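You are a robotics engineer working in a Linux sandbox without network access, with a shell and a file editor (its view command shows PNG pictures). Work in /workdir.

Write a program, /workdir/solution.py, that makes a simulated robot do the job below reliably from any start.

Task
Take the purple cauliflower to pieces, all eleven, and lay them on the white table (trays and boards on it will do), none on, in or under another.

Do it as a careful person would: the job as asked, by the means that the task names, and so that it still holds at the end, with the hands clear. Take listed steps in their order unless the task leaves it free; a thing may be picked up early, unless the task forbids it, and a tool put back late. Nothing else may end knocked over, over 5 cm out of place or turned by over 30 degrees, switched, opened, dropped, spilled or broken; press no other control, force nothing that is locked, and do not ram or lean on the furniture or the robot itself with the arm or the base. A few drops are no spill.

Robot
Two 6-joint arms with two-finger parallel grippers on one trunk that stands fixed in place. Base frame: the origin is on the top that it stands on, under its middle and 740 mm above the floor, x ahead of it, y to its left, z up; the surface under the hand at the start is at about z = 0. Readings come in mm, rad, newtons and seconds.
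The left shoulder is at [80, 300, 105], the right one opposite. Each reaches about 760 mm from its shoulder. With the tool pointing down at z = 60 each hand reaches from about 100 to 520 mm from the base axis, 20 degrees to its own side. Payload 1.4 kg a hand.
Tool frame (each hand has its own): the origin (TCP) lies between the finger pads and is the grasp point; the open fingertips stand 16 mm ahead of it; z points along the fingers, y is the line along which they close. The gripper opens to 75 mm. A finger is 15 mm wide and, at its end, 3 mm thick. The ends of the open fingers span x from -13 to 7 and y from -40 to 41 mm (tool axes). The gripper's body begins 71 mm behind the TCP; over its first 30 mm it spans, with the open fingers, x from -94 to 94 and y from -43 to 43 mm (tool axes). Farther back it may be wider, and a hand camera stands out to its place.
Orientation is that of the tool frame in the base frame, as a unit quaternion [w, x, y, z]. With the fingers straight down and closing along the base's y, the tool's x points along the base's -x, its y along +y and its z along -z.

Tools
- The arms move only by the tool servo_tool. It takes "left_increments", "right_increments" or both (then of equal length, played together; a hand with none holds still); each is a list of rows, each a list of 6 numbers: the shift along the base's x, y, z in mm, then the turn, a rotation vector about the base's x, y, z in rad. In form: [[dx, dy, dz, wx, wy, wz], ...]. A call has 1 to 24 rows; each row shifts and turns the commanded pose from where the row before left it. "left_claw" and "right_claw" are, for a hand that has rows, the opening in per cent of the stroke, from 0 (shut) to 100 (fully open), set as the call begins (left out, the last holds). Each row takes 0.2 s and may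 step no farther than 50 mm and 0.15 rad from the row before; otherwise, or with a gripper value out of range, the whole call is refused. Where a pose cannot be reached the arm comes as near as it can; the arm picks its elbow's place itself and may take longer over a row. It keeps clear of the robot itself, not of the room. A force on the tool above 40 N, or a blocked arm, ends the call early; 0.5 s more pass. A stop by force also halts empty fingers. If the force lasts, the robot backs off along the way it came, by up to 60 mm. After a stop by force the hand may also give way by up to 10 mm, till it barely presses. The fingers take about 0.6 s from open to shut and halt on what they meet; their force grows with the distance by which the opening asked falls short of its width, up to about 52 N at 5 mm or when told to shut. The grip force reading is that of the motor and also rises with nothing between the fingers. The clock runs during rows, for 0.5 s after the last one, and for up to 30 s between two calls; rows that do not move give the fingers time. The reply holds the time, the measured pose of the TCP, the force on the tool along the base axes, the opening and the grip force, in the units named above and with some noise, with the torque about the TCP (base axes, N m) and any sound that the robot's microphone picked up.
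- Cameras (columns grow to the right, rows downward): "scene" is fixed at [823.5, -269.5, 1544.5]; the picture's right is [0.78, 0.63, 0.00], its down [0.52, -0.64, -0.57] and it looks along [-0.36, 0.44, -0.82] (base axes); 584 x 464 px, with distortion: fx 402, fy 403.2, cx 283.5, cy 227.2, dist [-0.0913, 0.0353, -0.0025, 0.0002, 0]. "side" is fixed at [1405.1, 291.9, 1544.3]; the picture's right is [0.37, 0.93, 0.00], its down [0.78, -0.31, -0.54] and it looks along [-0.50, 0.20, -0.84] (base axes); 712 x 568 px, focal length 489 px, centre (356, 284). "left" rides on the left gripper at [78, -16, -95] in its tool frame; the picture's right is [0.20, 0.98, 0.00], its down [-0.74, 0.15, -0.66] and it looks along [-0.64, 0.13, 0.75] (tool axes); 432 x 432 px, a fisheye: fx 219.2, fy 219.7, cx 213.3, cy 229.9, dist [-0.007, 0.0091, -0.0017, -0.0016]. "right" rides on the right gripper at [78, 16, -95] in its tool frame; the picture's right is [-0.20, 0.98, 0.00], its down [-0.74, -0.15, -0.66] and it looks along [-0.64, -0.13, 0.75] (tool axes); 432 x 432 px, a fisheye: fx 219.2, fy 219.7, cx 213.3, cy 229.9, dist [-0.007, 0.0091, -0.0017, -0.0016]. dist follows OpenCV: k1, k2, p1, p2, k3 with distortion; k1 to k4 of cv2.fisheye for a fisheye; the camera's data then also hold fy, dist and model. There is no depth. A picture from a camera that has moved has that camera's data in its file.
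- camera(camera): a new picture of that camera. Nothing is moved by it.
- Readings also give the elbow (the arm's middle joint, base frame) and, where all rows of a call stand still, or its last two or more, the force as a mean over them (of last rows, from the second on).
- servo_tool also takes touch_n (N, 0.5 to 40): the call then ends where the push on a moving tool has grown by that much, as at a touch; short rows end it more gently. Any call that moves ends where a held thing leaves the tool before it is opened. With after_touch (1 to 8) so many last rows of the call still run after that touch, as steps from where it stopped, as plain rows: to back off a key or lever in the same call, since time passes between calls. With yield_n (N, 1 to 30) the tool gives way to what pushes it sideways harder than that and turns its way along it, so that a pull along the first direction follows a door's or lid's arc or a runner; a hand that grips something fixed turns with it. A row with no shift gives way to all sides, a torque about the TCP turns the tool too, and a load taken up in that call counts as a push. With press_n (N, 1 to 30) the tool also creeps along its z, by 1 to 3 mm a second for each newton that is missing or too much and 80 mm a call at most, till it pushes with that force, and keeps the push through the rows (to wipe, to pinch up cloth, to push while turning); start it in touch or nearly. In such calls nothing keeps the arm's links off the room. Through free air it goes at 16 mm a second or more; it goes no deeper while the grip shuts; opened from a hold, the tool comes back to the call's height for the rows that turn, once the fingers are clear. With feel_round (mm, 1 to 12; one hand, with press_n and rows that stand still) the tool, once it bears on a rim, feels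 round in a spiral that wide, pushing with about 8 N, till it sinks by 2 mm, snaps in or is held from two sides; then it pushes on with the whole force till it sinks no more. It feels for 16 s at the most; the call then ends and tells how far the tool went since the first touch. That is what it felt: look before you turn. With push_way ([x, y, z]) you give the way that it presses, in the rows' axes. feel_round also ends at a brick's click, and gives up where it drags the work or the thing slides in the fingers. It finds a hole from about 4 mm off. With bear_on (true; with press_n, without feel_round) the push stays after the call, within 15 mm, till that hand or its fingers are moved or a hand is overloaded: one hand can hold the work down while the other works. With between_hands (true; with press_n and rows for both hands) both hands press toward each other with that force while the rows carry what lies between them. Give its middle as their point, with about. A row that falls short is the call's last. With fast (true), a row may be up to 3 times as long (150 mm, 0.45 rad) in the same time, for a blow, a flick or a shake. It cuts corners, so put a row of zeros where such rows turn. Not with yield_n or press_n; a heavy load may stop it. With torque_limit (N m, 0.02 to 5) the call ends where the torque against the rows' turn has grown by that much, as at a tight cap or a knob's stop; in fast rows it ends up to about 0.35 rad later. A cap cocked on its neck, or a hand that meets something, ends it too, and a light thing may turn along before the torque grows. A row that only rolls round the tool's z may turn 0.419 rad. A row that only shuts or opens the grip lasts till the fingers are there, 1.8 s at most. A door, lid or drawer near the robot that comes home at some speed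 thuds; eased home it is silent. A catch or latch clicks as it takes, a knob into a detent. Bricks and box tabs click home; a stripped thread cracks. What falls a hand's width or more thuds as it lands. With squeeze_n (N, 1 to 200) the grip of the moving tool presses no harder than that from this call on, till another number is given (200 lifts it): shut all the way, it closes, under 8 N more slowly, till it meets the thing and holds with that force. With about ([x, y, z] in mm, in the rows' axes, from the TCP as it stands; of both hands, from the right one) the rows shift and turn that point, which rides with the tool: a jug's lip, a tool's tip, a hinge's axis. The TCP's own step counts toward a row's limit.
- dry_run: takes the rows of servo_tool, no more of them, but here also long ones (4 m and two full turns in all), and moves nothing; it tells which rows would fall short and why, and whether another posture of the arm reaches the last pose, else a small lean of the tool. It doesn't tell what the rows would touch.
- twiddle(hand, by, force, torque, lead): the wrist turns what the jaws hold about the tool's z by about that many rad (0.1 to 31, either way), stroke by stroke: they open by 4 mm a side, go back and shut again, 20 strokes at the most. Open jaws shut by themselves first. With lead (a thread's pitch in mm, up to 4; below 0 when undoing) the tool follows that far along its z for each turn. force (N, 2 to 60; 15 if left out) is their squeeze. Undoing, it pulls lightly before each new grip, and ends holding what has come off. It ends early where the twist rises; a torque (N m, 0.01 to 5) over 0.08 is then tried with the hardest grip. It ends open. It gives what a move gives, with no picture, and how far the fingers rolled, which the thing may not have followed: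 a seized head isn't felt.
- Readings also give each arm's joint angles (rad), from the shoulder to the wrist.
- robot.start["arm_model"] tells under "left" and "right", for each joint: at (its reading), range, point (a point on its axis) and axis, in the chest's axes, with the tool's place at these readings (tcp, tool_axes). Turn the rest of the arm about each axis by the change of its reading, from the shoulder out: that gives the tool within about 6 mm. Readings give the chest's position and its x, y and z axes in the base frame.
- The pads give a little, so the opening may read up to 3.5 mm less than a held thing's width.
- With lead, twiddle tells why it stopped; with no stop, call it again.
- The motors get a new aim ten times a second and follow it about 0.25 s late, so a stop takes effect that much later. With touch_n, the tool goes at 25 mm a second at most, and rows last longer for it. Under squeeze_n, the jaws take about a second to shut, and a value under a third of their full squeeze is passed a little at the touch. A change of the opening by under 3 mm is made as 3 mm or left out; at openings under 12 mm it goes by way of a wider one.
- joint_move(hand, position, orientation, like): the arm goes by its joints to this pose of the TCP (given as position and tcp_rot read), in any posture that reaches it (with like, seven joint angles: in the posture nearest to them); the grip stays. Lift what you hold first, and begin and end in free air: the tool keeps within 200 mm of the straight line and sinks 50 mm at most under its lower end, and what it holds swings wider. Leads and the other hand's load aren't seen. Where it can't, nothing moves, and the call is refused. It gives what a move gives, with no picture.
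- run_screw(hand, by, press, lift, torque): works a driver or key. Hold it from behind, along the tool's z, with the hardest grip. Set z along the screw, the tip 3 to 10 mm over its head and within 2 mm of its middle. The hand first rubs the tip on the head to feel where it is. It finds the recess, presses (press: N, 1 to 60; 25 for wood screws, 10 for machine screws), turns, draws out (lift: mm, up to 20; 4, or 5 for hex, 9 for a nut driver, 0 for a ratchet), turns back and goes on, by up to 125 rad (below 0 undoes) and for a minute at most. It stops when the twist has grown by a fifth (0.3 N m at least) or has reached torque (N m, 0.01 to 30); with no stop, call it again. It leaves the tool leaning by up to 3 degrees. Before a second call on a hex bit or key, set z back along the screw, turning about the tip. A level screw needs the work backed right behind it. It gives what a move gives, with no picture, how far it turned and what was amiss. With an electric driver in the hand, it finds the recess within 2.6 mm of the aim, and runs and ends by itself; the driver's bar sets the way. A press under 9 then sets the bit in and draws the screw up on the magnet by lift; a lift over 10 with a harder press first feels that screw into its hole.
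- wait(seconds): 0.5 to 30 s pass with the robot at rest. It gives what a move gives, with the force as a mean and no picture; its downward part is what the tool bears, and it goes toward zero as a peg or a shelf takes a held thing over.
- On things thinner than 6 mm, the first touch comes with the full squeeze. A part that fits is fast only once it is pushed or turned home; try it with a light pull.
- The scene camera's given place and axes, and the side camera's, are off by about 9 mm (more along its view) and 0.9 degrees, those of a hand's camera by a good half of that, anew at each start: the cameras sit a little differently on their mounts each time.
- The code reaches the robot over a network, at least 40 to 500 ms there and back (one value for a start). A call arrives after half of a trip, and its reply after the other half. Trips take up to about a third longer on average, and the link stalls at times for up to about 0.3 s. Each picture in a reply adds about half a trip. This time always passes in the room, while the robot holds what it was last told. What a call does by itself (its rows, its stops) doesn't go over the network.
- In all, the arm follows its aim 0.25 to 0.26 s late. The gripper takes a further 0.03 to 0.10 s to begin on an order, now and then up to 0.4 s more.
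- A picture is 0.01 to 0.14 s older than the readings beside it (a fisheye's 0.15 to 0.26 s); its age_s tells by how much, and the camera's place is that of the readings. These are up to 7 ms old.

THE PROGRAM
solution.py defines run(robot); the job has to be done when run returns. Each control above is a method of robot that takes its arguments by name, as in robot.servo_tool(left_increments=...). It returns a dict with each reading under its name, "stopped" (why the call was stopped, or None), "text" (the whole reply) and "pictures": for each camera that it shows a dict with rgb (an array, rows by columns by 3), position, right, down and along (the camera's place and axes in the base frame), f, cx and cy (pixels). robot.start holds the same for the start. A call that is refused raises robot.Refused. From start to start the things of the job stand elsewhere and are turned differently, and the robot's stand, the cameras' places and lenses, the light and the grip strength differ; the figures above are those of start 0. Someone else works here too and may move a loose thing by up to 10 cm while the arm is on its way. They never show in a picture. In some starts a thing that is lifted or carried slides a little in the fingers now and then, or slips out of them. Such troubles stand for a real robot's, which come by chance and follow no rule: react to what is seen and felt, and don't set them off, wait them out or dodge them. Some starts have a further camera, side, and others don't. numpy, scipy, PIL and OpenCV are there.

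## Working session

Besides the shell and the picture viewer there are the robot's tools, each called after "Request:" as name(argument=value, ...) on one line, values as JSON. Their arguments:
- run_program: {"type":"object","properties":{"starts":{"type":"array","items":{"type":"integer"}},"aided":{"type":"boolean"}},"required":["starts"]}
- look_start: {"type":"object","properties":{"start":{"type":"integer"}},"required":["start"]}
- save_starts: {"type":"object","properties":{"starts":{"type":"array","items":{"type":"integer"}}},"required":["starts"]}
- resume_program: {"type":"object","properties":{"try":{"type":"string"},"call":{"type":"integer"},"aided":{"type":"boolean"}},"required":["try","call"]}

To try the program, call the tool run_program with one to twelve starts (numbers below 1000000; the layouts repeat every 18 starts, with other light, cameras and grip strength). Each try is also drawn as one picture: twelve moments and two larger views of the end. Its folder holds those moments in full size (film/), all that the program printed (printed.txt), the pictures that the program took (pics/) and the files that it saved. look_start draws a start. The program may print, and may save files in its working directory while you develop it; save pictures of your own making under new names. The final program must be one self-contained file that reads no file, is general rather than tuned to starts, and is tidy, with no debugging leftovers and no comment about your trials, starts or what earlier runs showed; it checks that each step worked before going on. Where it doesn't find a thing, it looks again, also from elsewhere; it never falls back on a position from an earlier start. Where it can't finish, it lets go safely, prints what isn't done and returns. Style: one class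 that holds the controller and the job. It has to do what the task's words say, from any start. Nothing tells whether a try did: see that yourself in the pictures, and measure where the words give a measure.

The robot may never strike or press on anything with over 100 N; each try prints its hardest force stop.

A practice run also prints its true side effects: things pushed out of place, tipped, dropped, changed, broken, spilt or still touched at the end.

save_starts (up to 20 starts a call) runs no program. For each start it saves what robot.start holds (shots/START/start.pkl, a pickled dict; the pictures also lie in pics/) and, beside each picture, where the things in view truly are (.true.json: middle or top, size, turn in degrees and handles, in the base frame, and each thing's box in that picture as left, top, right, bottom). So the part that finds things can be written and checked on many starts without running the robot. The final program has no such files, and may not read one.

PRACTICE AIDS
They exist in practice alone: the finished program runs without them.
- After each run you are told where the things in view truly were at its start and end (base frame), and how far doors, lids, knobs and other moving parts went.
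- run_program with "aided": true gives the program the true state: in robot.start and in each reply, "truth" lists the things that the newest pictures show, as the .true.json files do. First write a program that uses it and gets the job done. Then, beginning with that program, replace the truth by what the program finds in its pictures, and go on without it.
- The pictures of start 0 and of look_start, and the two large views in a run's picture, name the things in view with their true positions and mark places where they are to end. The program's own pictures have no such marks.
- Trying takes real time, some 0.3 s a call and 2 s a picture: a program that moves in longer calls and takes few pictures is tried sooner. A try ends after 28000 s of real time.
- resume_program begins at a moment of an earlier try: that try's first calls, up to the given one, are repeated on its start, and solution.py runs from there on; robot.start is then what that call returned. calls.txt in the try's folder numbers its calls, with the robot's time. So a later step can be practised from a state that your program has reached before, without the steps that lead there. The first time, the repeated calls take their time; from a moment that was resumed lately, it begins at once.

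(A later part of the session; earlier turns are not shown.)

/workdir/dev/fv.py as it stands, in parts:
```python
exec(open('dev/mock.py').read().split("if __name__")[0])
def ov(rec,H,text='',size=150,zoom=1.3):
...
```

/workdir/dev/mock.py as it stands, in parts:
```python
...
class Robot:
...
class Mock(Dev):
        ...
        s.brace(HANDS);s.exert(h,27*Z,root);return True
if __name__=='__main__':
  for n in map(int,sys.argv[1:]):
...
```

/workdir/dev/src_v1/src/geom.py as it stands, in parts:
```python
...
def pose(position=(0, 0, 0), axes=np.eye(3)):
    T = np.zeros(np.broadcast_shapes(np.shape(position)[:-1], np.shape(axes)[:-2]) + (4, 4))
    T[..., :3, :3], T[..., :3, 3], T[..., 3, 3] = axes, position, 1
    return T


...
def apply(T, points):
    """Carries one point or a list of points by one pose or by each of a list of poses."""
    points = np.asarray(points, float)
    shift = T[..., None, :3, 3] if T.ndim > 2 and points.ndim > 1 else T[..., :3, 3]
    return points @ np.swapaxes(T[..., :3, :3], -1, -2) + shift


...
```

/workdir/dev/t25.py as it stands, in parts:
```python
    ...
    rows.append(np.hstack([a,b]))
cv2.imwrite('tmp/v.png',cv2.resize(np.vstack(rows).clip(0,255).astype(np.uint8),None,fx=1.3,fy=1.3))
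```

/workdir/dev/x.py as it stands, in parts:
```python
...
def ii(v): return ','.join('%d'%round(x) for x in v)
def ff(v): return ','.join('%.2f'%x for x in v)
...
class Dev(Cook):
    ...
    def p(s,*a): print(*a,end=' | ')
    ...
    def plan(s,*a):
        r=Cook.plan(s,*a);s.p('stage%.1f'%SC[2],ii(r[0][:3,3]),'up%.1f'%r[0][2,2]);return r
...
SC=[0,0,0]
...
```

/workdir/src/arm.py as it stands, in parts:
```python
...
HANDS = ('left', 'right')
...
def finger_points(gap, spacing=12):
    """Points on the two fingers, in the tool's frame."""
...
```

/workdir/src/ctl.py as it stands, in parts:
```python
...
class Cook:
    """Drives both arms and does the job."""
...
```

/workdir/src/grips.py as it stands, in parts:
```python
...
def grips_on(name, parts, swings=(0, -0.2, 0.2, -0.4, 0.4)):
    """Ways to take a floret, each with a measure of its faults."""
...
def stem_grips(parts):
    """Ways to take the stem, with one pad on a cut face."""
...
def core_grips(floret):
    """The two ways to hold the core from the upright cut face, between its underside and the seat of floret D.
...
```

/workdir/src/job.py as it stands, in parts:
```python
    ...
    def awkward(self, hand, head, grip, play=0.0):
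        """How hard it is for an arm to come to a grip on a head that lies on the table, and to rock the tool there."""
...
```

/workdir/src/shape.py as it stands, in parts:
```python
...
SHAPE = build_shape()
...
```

```bash
cd /workdir; cat > dev/t26.py <<'E'
exec(open('dev/mock.py').read().split("if __name__")[0])
import PIL.Image, PIL.ImageDraw
order='DGBIJHEFCA'
S=4;W=150
tiles=[]
for name in 'JHEFCA':
    parts=order[order.index(name):]+'K'
    b=SHAPE.bodies[name];P=b.points
    az=np.degrees(np.arctan2(-(P[:,1]),P[:,0]-10));r=np.hypot(P[:,1],P[:,0]-10)
    low=P[:,2]<4
    print(name,'axis',ff(SHAPE.axis[name]),'underside az %.0f..%.0f r %.0f..%.0f'%(az[low].min(),az[low].max(),r[low].min(),r[low].max()) if low.any() else '','top',ii(P[P[:,2].argmax()]),'mid',ii(b.middle))
    im=np.full((W*S,W*S+200,3),255,np.uint8)
    def px(p): return np.c_[(p[:,0]+70)*S,(-p[:,1]+30)*S].astype(np.int32)
    for o in parts:
        Q=SHAPE.bodies[o].points
        c=(0,0,255) if o==name else (120,120,120)
        cv2.polylines(im,[cv2.convexHull(px(Q))],True,c,1)
        if (Q[:,2]<4).sum()>2: cv2.polylines(im,[cv2.convexHull(px(Q[Q[:,2]<4]))],True,c,3)
    t=P[P[:,2]>P[:,2].max()-4];[cv2.circle(im,tuple(q.tolist()),3,(0,160,0),-1) for q in px(t)]
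    g=grips_on(name,parts)[0];F=apply(g.pose,finger_points(g.gap-14,4))
    [cv2.circle(im,tuple(q.tolist()),1,(255,0,0),-1) for q in px(F)]
    cv2.putText(im,name,(10,30),0,1,(0,0,0),2);tiles.append(cv2.resize(im,None,fx=.6,fy=.6,interpolation=cv2.INTER_AREA))
cv2.imwrite('tmp/v.png',np.vstack([np.hstack(tiles[:3]),np.hstack(tiles[3:])]))
E
python dev/t26.py
cat > dev/t27.py <<'E'
exec(open('dev/mock.py').read().split("if __name__")[0])
order='DGBIJHEFCA'
names=sys.argv[1];pull=float(sys.argv[2])
r=Robot(0);g=Mock(r);g.p=lambda *a:None
for name in names:
    parts=order[order.index(name):]+'K';print(name,end=': ')
    for holder in HANDS:
        for roll in (0,1):
            g.carrier=holder;g.random=np.random.default_rng(0)
            T,h,gr=Cook.plan(g,holder,[core_grips(name)[roll]],grips_on(name,parts),pull)
            print('%s%d %4.1f (f%.1f s%d up%.1f)'%(holder[0],roll,SC[2],gr.fault,gr.side,T[2,2]),end='  ')
    print()
E
python dev/t27.py GBIJHEFCA 29
```

```text
J axis -0.61,-0.72,0.32 underside az 114..142 r 38..72 top -17,-47,48 mid -26,-48,20
H axis -0.20,-0.90,0.39 underside az 95..114 r 39..81 top -3,-54,56 mid -4,-63,31
E axis 0.26,-0.68,0.69  top 15,-45,71 mid 29,-52,51
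F axis 0.22,-0.95,0.24 underside az 63..95 r 38..86 top 20,-68,43 mid 27,-73,18
C axis 0.67,-0.69,0.26 underside az 31..63 r 38..82 top 55,-47,43 mid 58,-51,24
A axis 0.94,-0.24,0.25 underside az -0..31 r 38..77 top 74,-7,37 mid 76,-15,19
G: l0  7.1 (f1.8 s-1 up0.6)  l1  5.4 (f0.0 s1 up0.4)  r0  5.6 (f0.0 s1 up0.3)  r1  5.9 (f0.4 s1 up-0.0)  
B: l0  5.9 (f0.0 s-1 up-0.1)  l1  6.2 (f0.0 s-1 up0.3)  r0  6.2 (f0.4 s-1 up0.4)  r1  9.3 (f1.8 s1 up0.9)  
I: l0 10.8 (f1.8 s-1 up0.8)  l1 11.2 (f0.0 s1 up0.6)  r0  8.8 (f0.4 s1 up0.3)  r1 11.8 (f0.0 s1 up-0.1)  
J: l0 13.1 (f5.6 s1 up0.1)  l1  7.0 (f0.5 s1 up0.1)  r0 10.6 (f0.5 s1 up-0.4)  r1  8.1 (f0.5 s1 up-0.1)  
H: l0 16.6 (f1.8 s1 up-1.0)  l1  7.4 (f1.8 s-1 up0.4)  r0  9.2 (f1.8 s1 up0.9)  r1 10.3 (f0.4 s1 up-0.4)  
E: l0  6.5 (f0.4 s1 up0.1)  l1  7.1 (f0.2 s1 up0.4)  r0  5.0 (f0.2 s1 up0.3)  r1  9.7 (f1.8 s1 up0.1)  
F: l0 12.5 (f0.5 s-1 up-0.9)  l1  7.4 (f0.5 s-1 up0.9)  r0  6.8 (f0.4 s1 up0.8)  r1 11.5 (f0.4 s1 up-0.7)  
C: l0 10.0 (f0.0 s-1 up-0.2)  l1  9.9 (f0.9 s-1 up-0.0)  r0  7.9 (f0.0 s1 up0.5)  r1  7.6 (f0.4 s1 up0.3)  
A: l0  8.0 (f0.0 s-1 up-0.3)  l1  6.6 (f0.0 s1 up0.0)  r0  7.4 (f0.0 s-1 up0.6)  r1  6.6 (f0.4 s1 up0.4)  
```

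View /workdir/tmp/v.png

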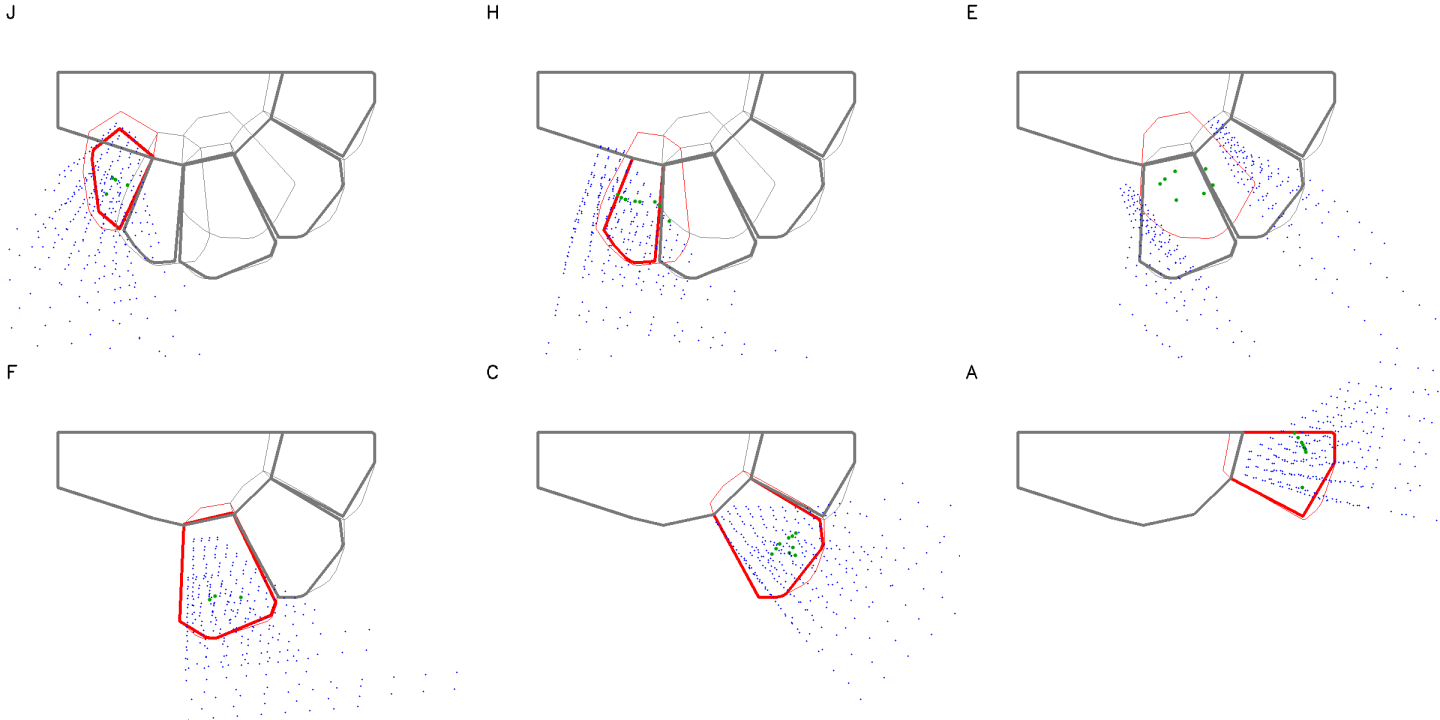

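```bash
cd /workdir; for d in runs/126_*; do echo -n "$(basename $d | cut -c5-14): "; grep -v '^$' $d/printed.txt | tr '|' '\n' | grep -E '^ *(hold|pull|[A-KS] [lr] z)|^@.*: [A-KS] [lr] z' | sed -E 's/^@[0-9]+ t[0-9]+ [A-K]+://; s/ z [^ ]+ s(-?1).*/\1/; s/hold (ok|NO) [0-9.]+ /[/; s/° g([0-9.]+) */ g\1]/; s/pull (True|False) (F[0-9]+).*/\1\2/; s/True/+/; s/False/-/' | tr -d '\n' | sed 's/  */ /g' | cut -c1-900; echo; done
```

```text
start18:  D l-1 D r1 D l-1 G l1 K r-1 [-1,2,0 0,1,0 g36.7] +F21 B l-1 [0,2,-1 -1,2,0 g36.7] +F21 I l1 [-1,2,0 1,2,-1 g36.7] +F24 I l1 [-2,2,0 2,2,-1 g36.7] +F27 J l1 [-3,1,1 3,2,-2 g36.7] -F0 J l1 [-3,1,1 3,2,-2 g36.7] -F0 J l1 [-3,1,1 4,2,-2 g36.7] +F24 H l1 H l1 H l1

start19:  D l1 G r-1 K l1 [-1,-2,-2 -1,0,0 g36.7] +F21 B r-1 [-2,-2,-1 1,-1,0 g36.7] +F24 I r1 I r1 I r1 I r1 I r1 I r1 I r1 I r1

start20:  D l1 D l1 D l1 G r-1 G r-1 G r-1 G r-1 K l1

start21:  D l1 D l1 G r-1 K l1 [-1,-2,-1 -1,0,0 g36.9] +F18 G r1 [-1,-2,-2 -1,-5,-1 g36.5] +F24 B r-1 [3,1,-3 1,-8,-1 g36.1] +F8 I r1 [-5,-2,-5 -3,-21,-4 g36.1] [2,-2,-6 5,4,-2 g39.1] +F21 I r1 I r1 I r1 I r1

start22:  D l1 D r-1 D l1 G r-1 K l1 [0,-2,-1 -1,-1,1 g36.6] +F21 G r1 [-1,-1,-2 -1,-3,0 g36.4] +F27 B r-1 [-1,-1,-1 -3,-4,-1 g36.3] -F0 B r-1 [-2,0,-1 -6,-8,-3 g36.0] +F24 I r1 [-2,0,-2 -5,-7,-6 g35.8] +F24 J r1 [-1,1,-1 -9,-8,-4 g35.8] -F0 J r1 [-4,2,-1 -15,-8,2 g35.4] [-4,2,4 -2,-1,2 g36.6] +F36 H r-1 [-2,-1,-16 10,6,0 g34.1] [10,0,-11 0,-2,2 g35.5] +F8 E r1 E r1

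start23:  D l1 D l1 G r-1 K l1 K l1 K l1 K l1 K l1 K l1 K l1

start24:  D l1 G r-1 K l1 K l1 K l1 [-4,-3,1 1,-2,5 g37.8] +F21 B r-1 B r-1 B r-1 B r-1 B r-1

start25:  D l1 G r-1 K l1 [-1,-2,-1 -1,-1,0 g36.4] +F21 B r-1 [-1,-2,-1 -2,-1,0 g36.0] +F24 B r-1 I r1 [0,-2,-2 -1,-1,-4 g35.7] +F24 J r1 [1,0,-3 -9,-1,-1 g35.7] +F24 H r-1 [-3,0,1 1,3,-3 g35.4] +F24 E r1 [3,0,4 -5,6,-2 g35.4] [-1,-1,-2 -3,-1,0 g35.7] +F24 C r-1 [-4,0,-10 -7,-1,1 g35.7] [-2,-2,1 4,0,0 g37.1] +F24 A r1 [-2,2,-2 -8,-2,-2 g35.0] [2,-1,0 -2,1,1 g36.0] +F36

start26:  D l1 D l-1 S r-1 K l1 [-1,-3,1 0,0,2 g38.6] G r1 [-2,-3,1 3,-1,2 g37.5] +F24 B r-1 [-4,-2,3 2,-2,0 g36.2] +F8 I r1 [-3,-2,2 0,-1,-2 g35.6] +F27 J r1 [-9,1,9 0,0,-1 g35.4] [-5,2,4 -3,0,1 g36.7] +F27 S l1 K r-1 [3,1,-2 -3,1,0 g37.0] J l1 [4,0,-1 2,1,-4 g34.6] [0,1,-1 0,0,1 g37.0] -F0 J l1 [1,-1,-1 7,-4,-2 g34.8] [2,0,-1 1,0,-1 g36.2] +F27 H l1 H l1 [2,-1,-2 4,-5,-3 g34.6] [0,0,-1 2,1,-1 g36.2] +F30 E l1 [0,-2,4 6,-5,-4 g35.1] [2,-1,-3 3,1,0 g35.6] +F24 F l1 F l1 [-1,-2,-12 6,0,-5 g34.6] [6,-2,0 -1,2,-1 g35.9] +F24

start27:  D l1 D l1 G r-1 K l1 [-3,-2,-2 -2,-1,1 g36.3] +F18 G r1 G r1 [-3,-2,-2 -1,-2,1 g36.3] +F27 B r-1 [-5,-2,-3 -3,-4,0 g36.0] +F14 I r1 [-6,-1,-1 -1,-6,-3 g35.7] [-16,-2,0 2,-2,-1 g33.0] +F18 J r1 [-3,0,3 -2,-1,-1 g36.1] +F24 H r-1 [-2,2,3 -7,5,0 g35.8] +F24 E r1 [4,2,1 -11,5,2 g35.1] [2,3,-1 0,0,-1 g0.0] K l1 K l1

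start28:  D l1 G r-1 K l1 K l1 K l1 K l1 [-1,-2,-2 -1,0,0 g36.3] +F24 B r-1 [-2,-2,-1 -1,0,-1 g36.1] +F24 I r1 [-1,-2,-2 0,0,-3 g35.9] +F27 J r1 [-6,0,3 1,-1,-3 g35.6] [11,0,-9 0,2,0 g36.3] +F24 H r-1 [-1,-2,-1 3,2,-2 g35.9] +F24 E r1 [1,2,0 -14,7,1 g34.0] [4,-1,-3 -2,2,-2 g36.1] +F14 F r-1 [2,-3,-14 8,3,-4 g36.1] [-1,-1,0 1,0,0 g33.8] +F27 C r-1 C r-1 [0,-7,-6 20,1,-8 g32.2] [-2,-6,-7 17,2,-6 g35.9] -F0 C r1 C r1 C r1

start29:  D l1 G r1 K l1 [0,0,9 1,0,0 g33.1] [-4,-5,2 1,0,1 g0.0] K l1 K l1 K l1 K l1 K l1 K l1 K l1
```

```bash
cd /workdir; d=$(ls -d runs/126_*19*| head -1); echo $d; ls $d; grep -v '^$' $d/printed.txt | cut -c1-420 | head -12; head -3 $d/calls.txt | cut -c1-300
```

```text
runs/126_start19
calls.txt
film
film.png
pics
printed.txt
solution.py
key d6696
@0 t0 ABCDEFGHIJK: new 204,-41 | id l 204,-41,30 True 0.60 163,-27,11 yaw91 up -0.01,0.01,1.00 | cal 1,1,0,2,2,-2 2,0,0,1,2,-1 mount 3:3,5,-5 2:0,-1,2 | 
@8 t23 ABCDEFGHIJK: D l z -0.34,0.17,-0.92 s1 cost0.5 | touch 25,-35,71/22,-1,78 g32 | w10 26,-27,65 g32 | w12 29,-16,59 g33 | <pop> | w12 32,-5,55 g32 | see l 0.46 -9,8,-35 2°  | lay 280,156 | 
@38 t80 ABCEFGHIJK: G r z 0.24,0.25,-0.94 s-1 cost0.0 | touch -13,-15,66/14,-15,73 g25 | g23 | see r 0.57 4,-2,-3 4°  | 
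@62 t115 ABCEFGHIJK: stage7.6 470,62,235 up0.3 | K l z 0.25,-0.97,0.00 s1  | touch 17,-18,-1/17,-18,39 g37 | g37 | hold ok 0.61 -1,-2,-2 -1,0,0° g36.7 | <pop> | pull True F21 (18:16) g22,37 | lay 447,-252 | 
@97 t184 ABCEFHIJK: stage6.9 400,75,106 up0.3 | B r z -0.72,0.23,-0.66 s-1  | touch 69,-14,42/46,-16,67 g30 | g27 | hold ok 0.69 -2,-2,-1 1,-1,0° g36.7 | <pop> | pull True F24 (21:15) g26,36 | lay 555,-229 | 
@133 t245 ACEFHIJK: stage12.1 294,43,235 up0.8 | I r z 0.44,0.05,-0.90 s1  | see r 0.00 0,0,0 0° BAD | Trouble: the head is not where it was
@145 t268 ACEFHIJK: stage13.2 282,53,240 up0.7 | I r z 0.44,0.05,-0.90 s1  | see r 0.00 0,0,0 0° BAD | Trouble: the head is not where it was
@155 t281 ACEFHIJK: stage14.2 303,87,250 up0.8 | I r z 0.44,0.05,-0.90 s1  | see r 0.00 0,0,0 0° BAD | Trouble: the head is not where it was
@166 t297 ACEFHIJK: stage13.6 241,65,226 up0.7 | I r z 0.42,0.25,-0.87 s1  | see r 0.00 0,0,0 0° BAD | Trouble: the head is not where it was
@176 t312 ACEFHIJK: stage14.4 191,21,185 up0.4 | I r z 0.38,0.44,-0.81 s1  | see r 0.73 23,19,-11 4°  | Trouble: a pose is out of reach
Trouble: no free way
1 3.9 s servo_tool
2 7.8 s servo_tool
3 8.0 s camera
```

```bash
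cd /workdir; cat > dev/t28.py <<'E'
exec(open('dev/mock.py').read().split("if __name__")[0])
for n in range(18):
    r=Robot(n)
    if r.M is None: print(n,'no truth');continue
    g=Mock(r);M=r.M;g.parts=g.parts.replace('D','')
    out=[]
    for grips,play in ((grips_on('D',g.parts)[:6],.2),(grips_on('G',g.parts),0),(stem_grips(g.parts),0)):
        row=[]
        for h in HANDS:
            c=[g.awkward(h,M,x,play) for x in grips];i=np.argmin(c);row.append('%s%5.1f'%(h[0],min(c[i],99))+(' z%s'%ff(grips[i].pose[:3,2]) if grips[0].name=='S' else ''))
        out.append(grips[0].name+' '+' '.join(row))
    print('%2d'%n,ii(M[:3,3]),'yaw%4d'%np.degrees(np.arctan2(M[1,0],M[0,0])),' | '.join(out))
E
python dev/t28.py; grep -v '^$' runs/126_start26/printed.txt | cut -c1-600 | sed -n 5,8p;  grep -v '^$' runs/126_start26/printed.txt | grep -A1 ': S l' | cut -c1-600; sed -n 130,180p runs/126_start19/calls.txt | cut -c1-200 | grep -v 'servo_tool$\|camera$'
```

```text
 0 435,122,12 yaw   4 D l 99.0 r 99.0 | G l  1.7 r  1.9 | S l  3.2 z0.50,0.00,-0.87 r  6.9 z0.50,0.00,-0.87
 1 168,-31,12 yaw  87 D l  0.4 r 19.7 | G l 72.9 r  0.3 | S l  5.4 z0.00,0.00,-1.00 r  3.2 z0.50,0.00,-0.87
 2 184,-44,12 yaw 114 D l  0.4 r 26.6 | G l 99.0 r  1.0 | S l  8.8 z0.00,0.00,-1.00 r  3.2 z0.50,0.00,-0.87
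 3 176,63,12 yaw  92 D l  0.4 r 61.8 | G l 34.4 r  0.4 | S l  4.5 z0.00,0.00,-1.00 r  3.2 z0.50,0.00,-0.87
 4 160,-7,12 yaw  85 D l  0.4 r 22.2 | G l 64.8 r  0.0 | S l  4.5 z0.00,0.00,-1.00 r  3.2 z0.50,0.00,-0.87
 5 174,-143,12 yaw  92 D l  8.2 r 15.7 | G l 99.0 r  1.2 | S l 99.0 z0.00,0.00,-1.00 r  3.2 z0.50,0.00,-0.87
 6 184,-2,12 yaw 100 D l  0.4 r 50.6 | G l 53.9 r  0.4 | S l  4.5 z0.00,0.00,-1.00 r  3.2 z0.50,0.00,-0.87
 7 158,45,12 yaw  83 D l  0.5 r 62.0 | G l 47.9 r  0.0 | S l  4.5 z0.00,0.00,-1.00 r  3.2 z0.50,0.00,-0.87
 8 180,-155,12 yaw  91 D l 20.0 r 16.3 | G l 99.0 r  1.6 | S l 99.0 z0.00,0.00,-1.00 r  3.2 z0.50,0.00,-0.87
 9 164,-67,12 yaw  92 D l  0.4 r 16.5 | G l 99.0 r  0.4 | S l 16.9 z0.00,0.00,-1.00 r  3.2 z0.50,0.00,-0.87
10 176,-8,12 yaw  92 D l  0.4 r 34.0 | G l 51.4 r  0.4 | S l  4.5 z0.00,0.00,-1.00 r  3.2 z0.50,0.00,-0.87
11 164,59,12 yaw  78 D l  1.5 r 56.6 | G l 41.1 r  0.0 | S l  4.5 z0.00,0.00,-1.00 r  3.2 z0.50,0.00,-0.87
12 363,-116,12 yaw-171 D l  9.6 r  0.4 | G l  3.0 r 56.6 | S l 42.9 z0.00,0.00,-1.00 r  6.2 z0.00,0.00,-1.00
13 182,-3,12 yaw  98 D l  0.4 r 46.5 | G l 51.5 r  0.4 | S l  4.5 z0.00,0.00,-1.00 r  3.2 z0.50,0.00,-0.87
14 182,-48,12 yaw  95 D l  0.4 r 24.9 | G l 90.6 r  0.4 | S l 10.1 z0.00,0.00,-1.00 r  3.2 z0.50,0.00,-0.87
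15 175,-43,12 yaw  95 D l  0.4 r 24.5 | G l 82.2 r  0.4 | S l  8.0 z0.00,0.00,-1.00 r  3.2 z0.50,0.00,-0.87
16 180,1,12 yaw 106 D l  0.4 r 59.9 | G l 60.1 r  0.5 | S l  4.5 z0.00,0.00,-1.00 r  3.2 z0.50,0.00,-0.87
17 168,-13,12 yaw 104 D l  0.4 r 40.1 | G l 71.5 r  0.4 | S l  4.5 z0.00,0.00,-1.00 r  3.2 z0.50,0.00,-0.87
@55 t113 ABCEFGHIJK: S r z 0.00,0.00,-1.00 s-1 cost4.5 | touch -41,3,3/-41,-24,3 g24 | g23 | see r 0.57 0,0,0 4°  | 
@74 t140 ABCEFGHIJK: stage1.0 239,7,110 up0.8 | K l z 0.25,-0.97,0.00 s1  | touch 18,-19,-4/18,-20,39 g39 | g39 | hold ok 0.65 -1,-3,1 0,0,2° g38.6 | 
@97 t188 ABCEFGHIJK: stage6.3 277,42,239 up0.7 | G r z 0.25,0.05,-0.97 s1  | touch -16,-16,72/8,-15,78 g21 | g20 | hold ok 0.77 -2,-3,1 3,-1,2° g37.5 | <pop> | pull True F24 (21:16) g20,38 | lay 473,-256 | 
@133 t248 ABCEFHIJK: stage6.8 391,60,117 up0.3 | B r z -0.72,0.23,-0.66 s-1  | touch 69,-16,39/46,-18,63 g30 | <pop> | g27 | hold ok 0.79 -4,-2,3 2,-2,0° g36.2 | pull True F8 (0:3) g27,36 | lay 369,-220 | 
@259 t464 ACEFHJK: S l z 0.71,0.00,-0.71 s1 cost9.5 | touch -35,4,5/-35,-22,5 g23 | g21 | see l 0.63 -2,5,0 6°  | 
@279 t497 ACEFHJK: stage1.1 254,-22,108 up0.8 | K r z -0.25,-0.97,0.00 s-1  | touch 21,-20,-3/21,-20,38 g38 | g37 | hold ok 0.76 3,1,-2 -3,1,0° g37.0 | 
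```

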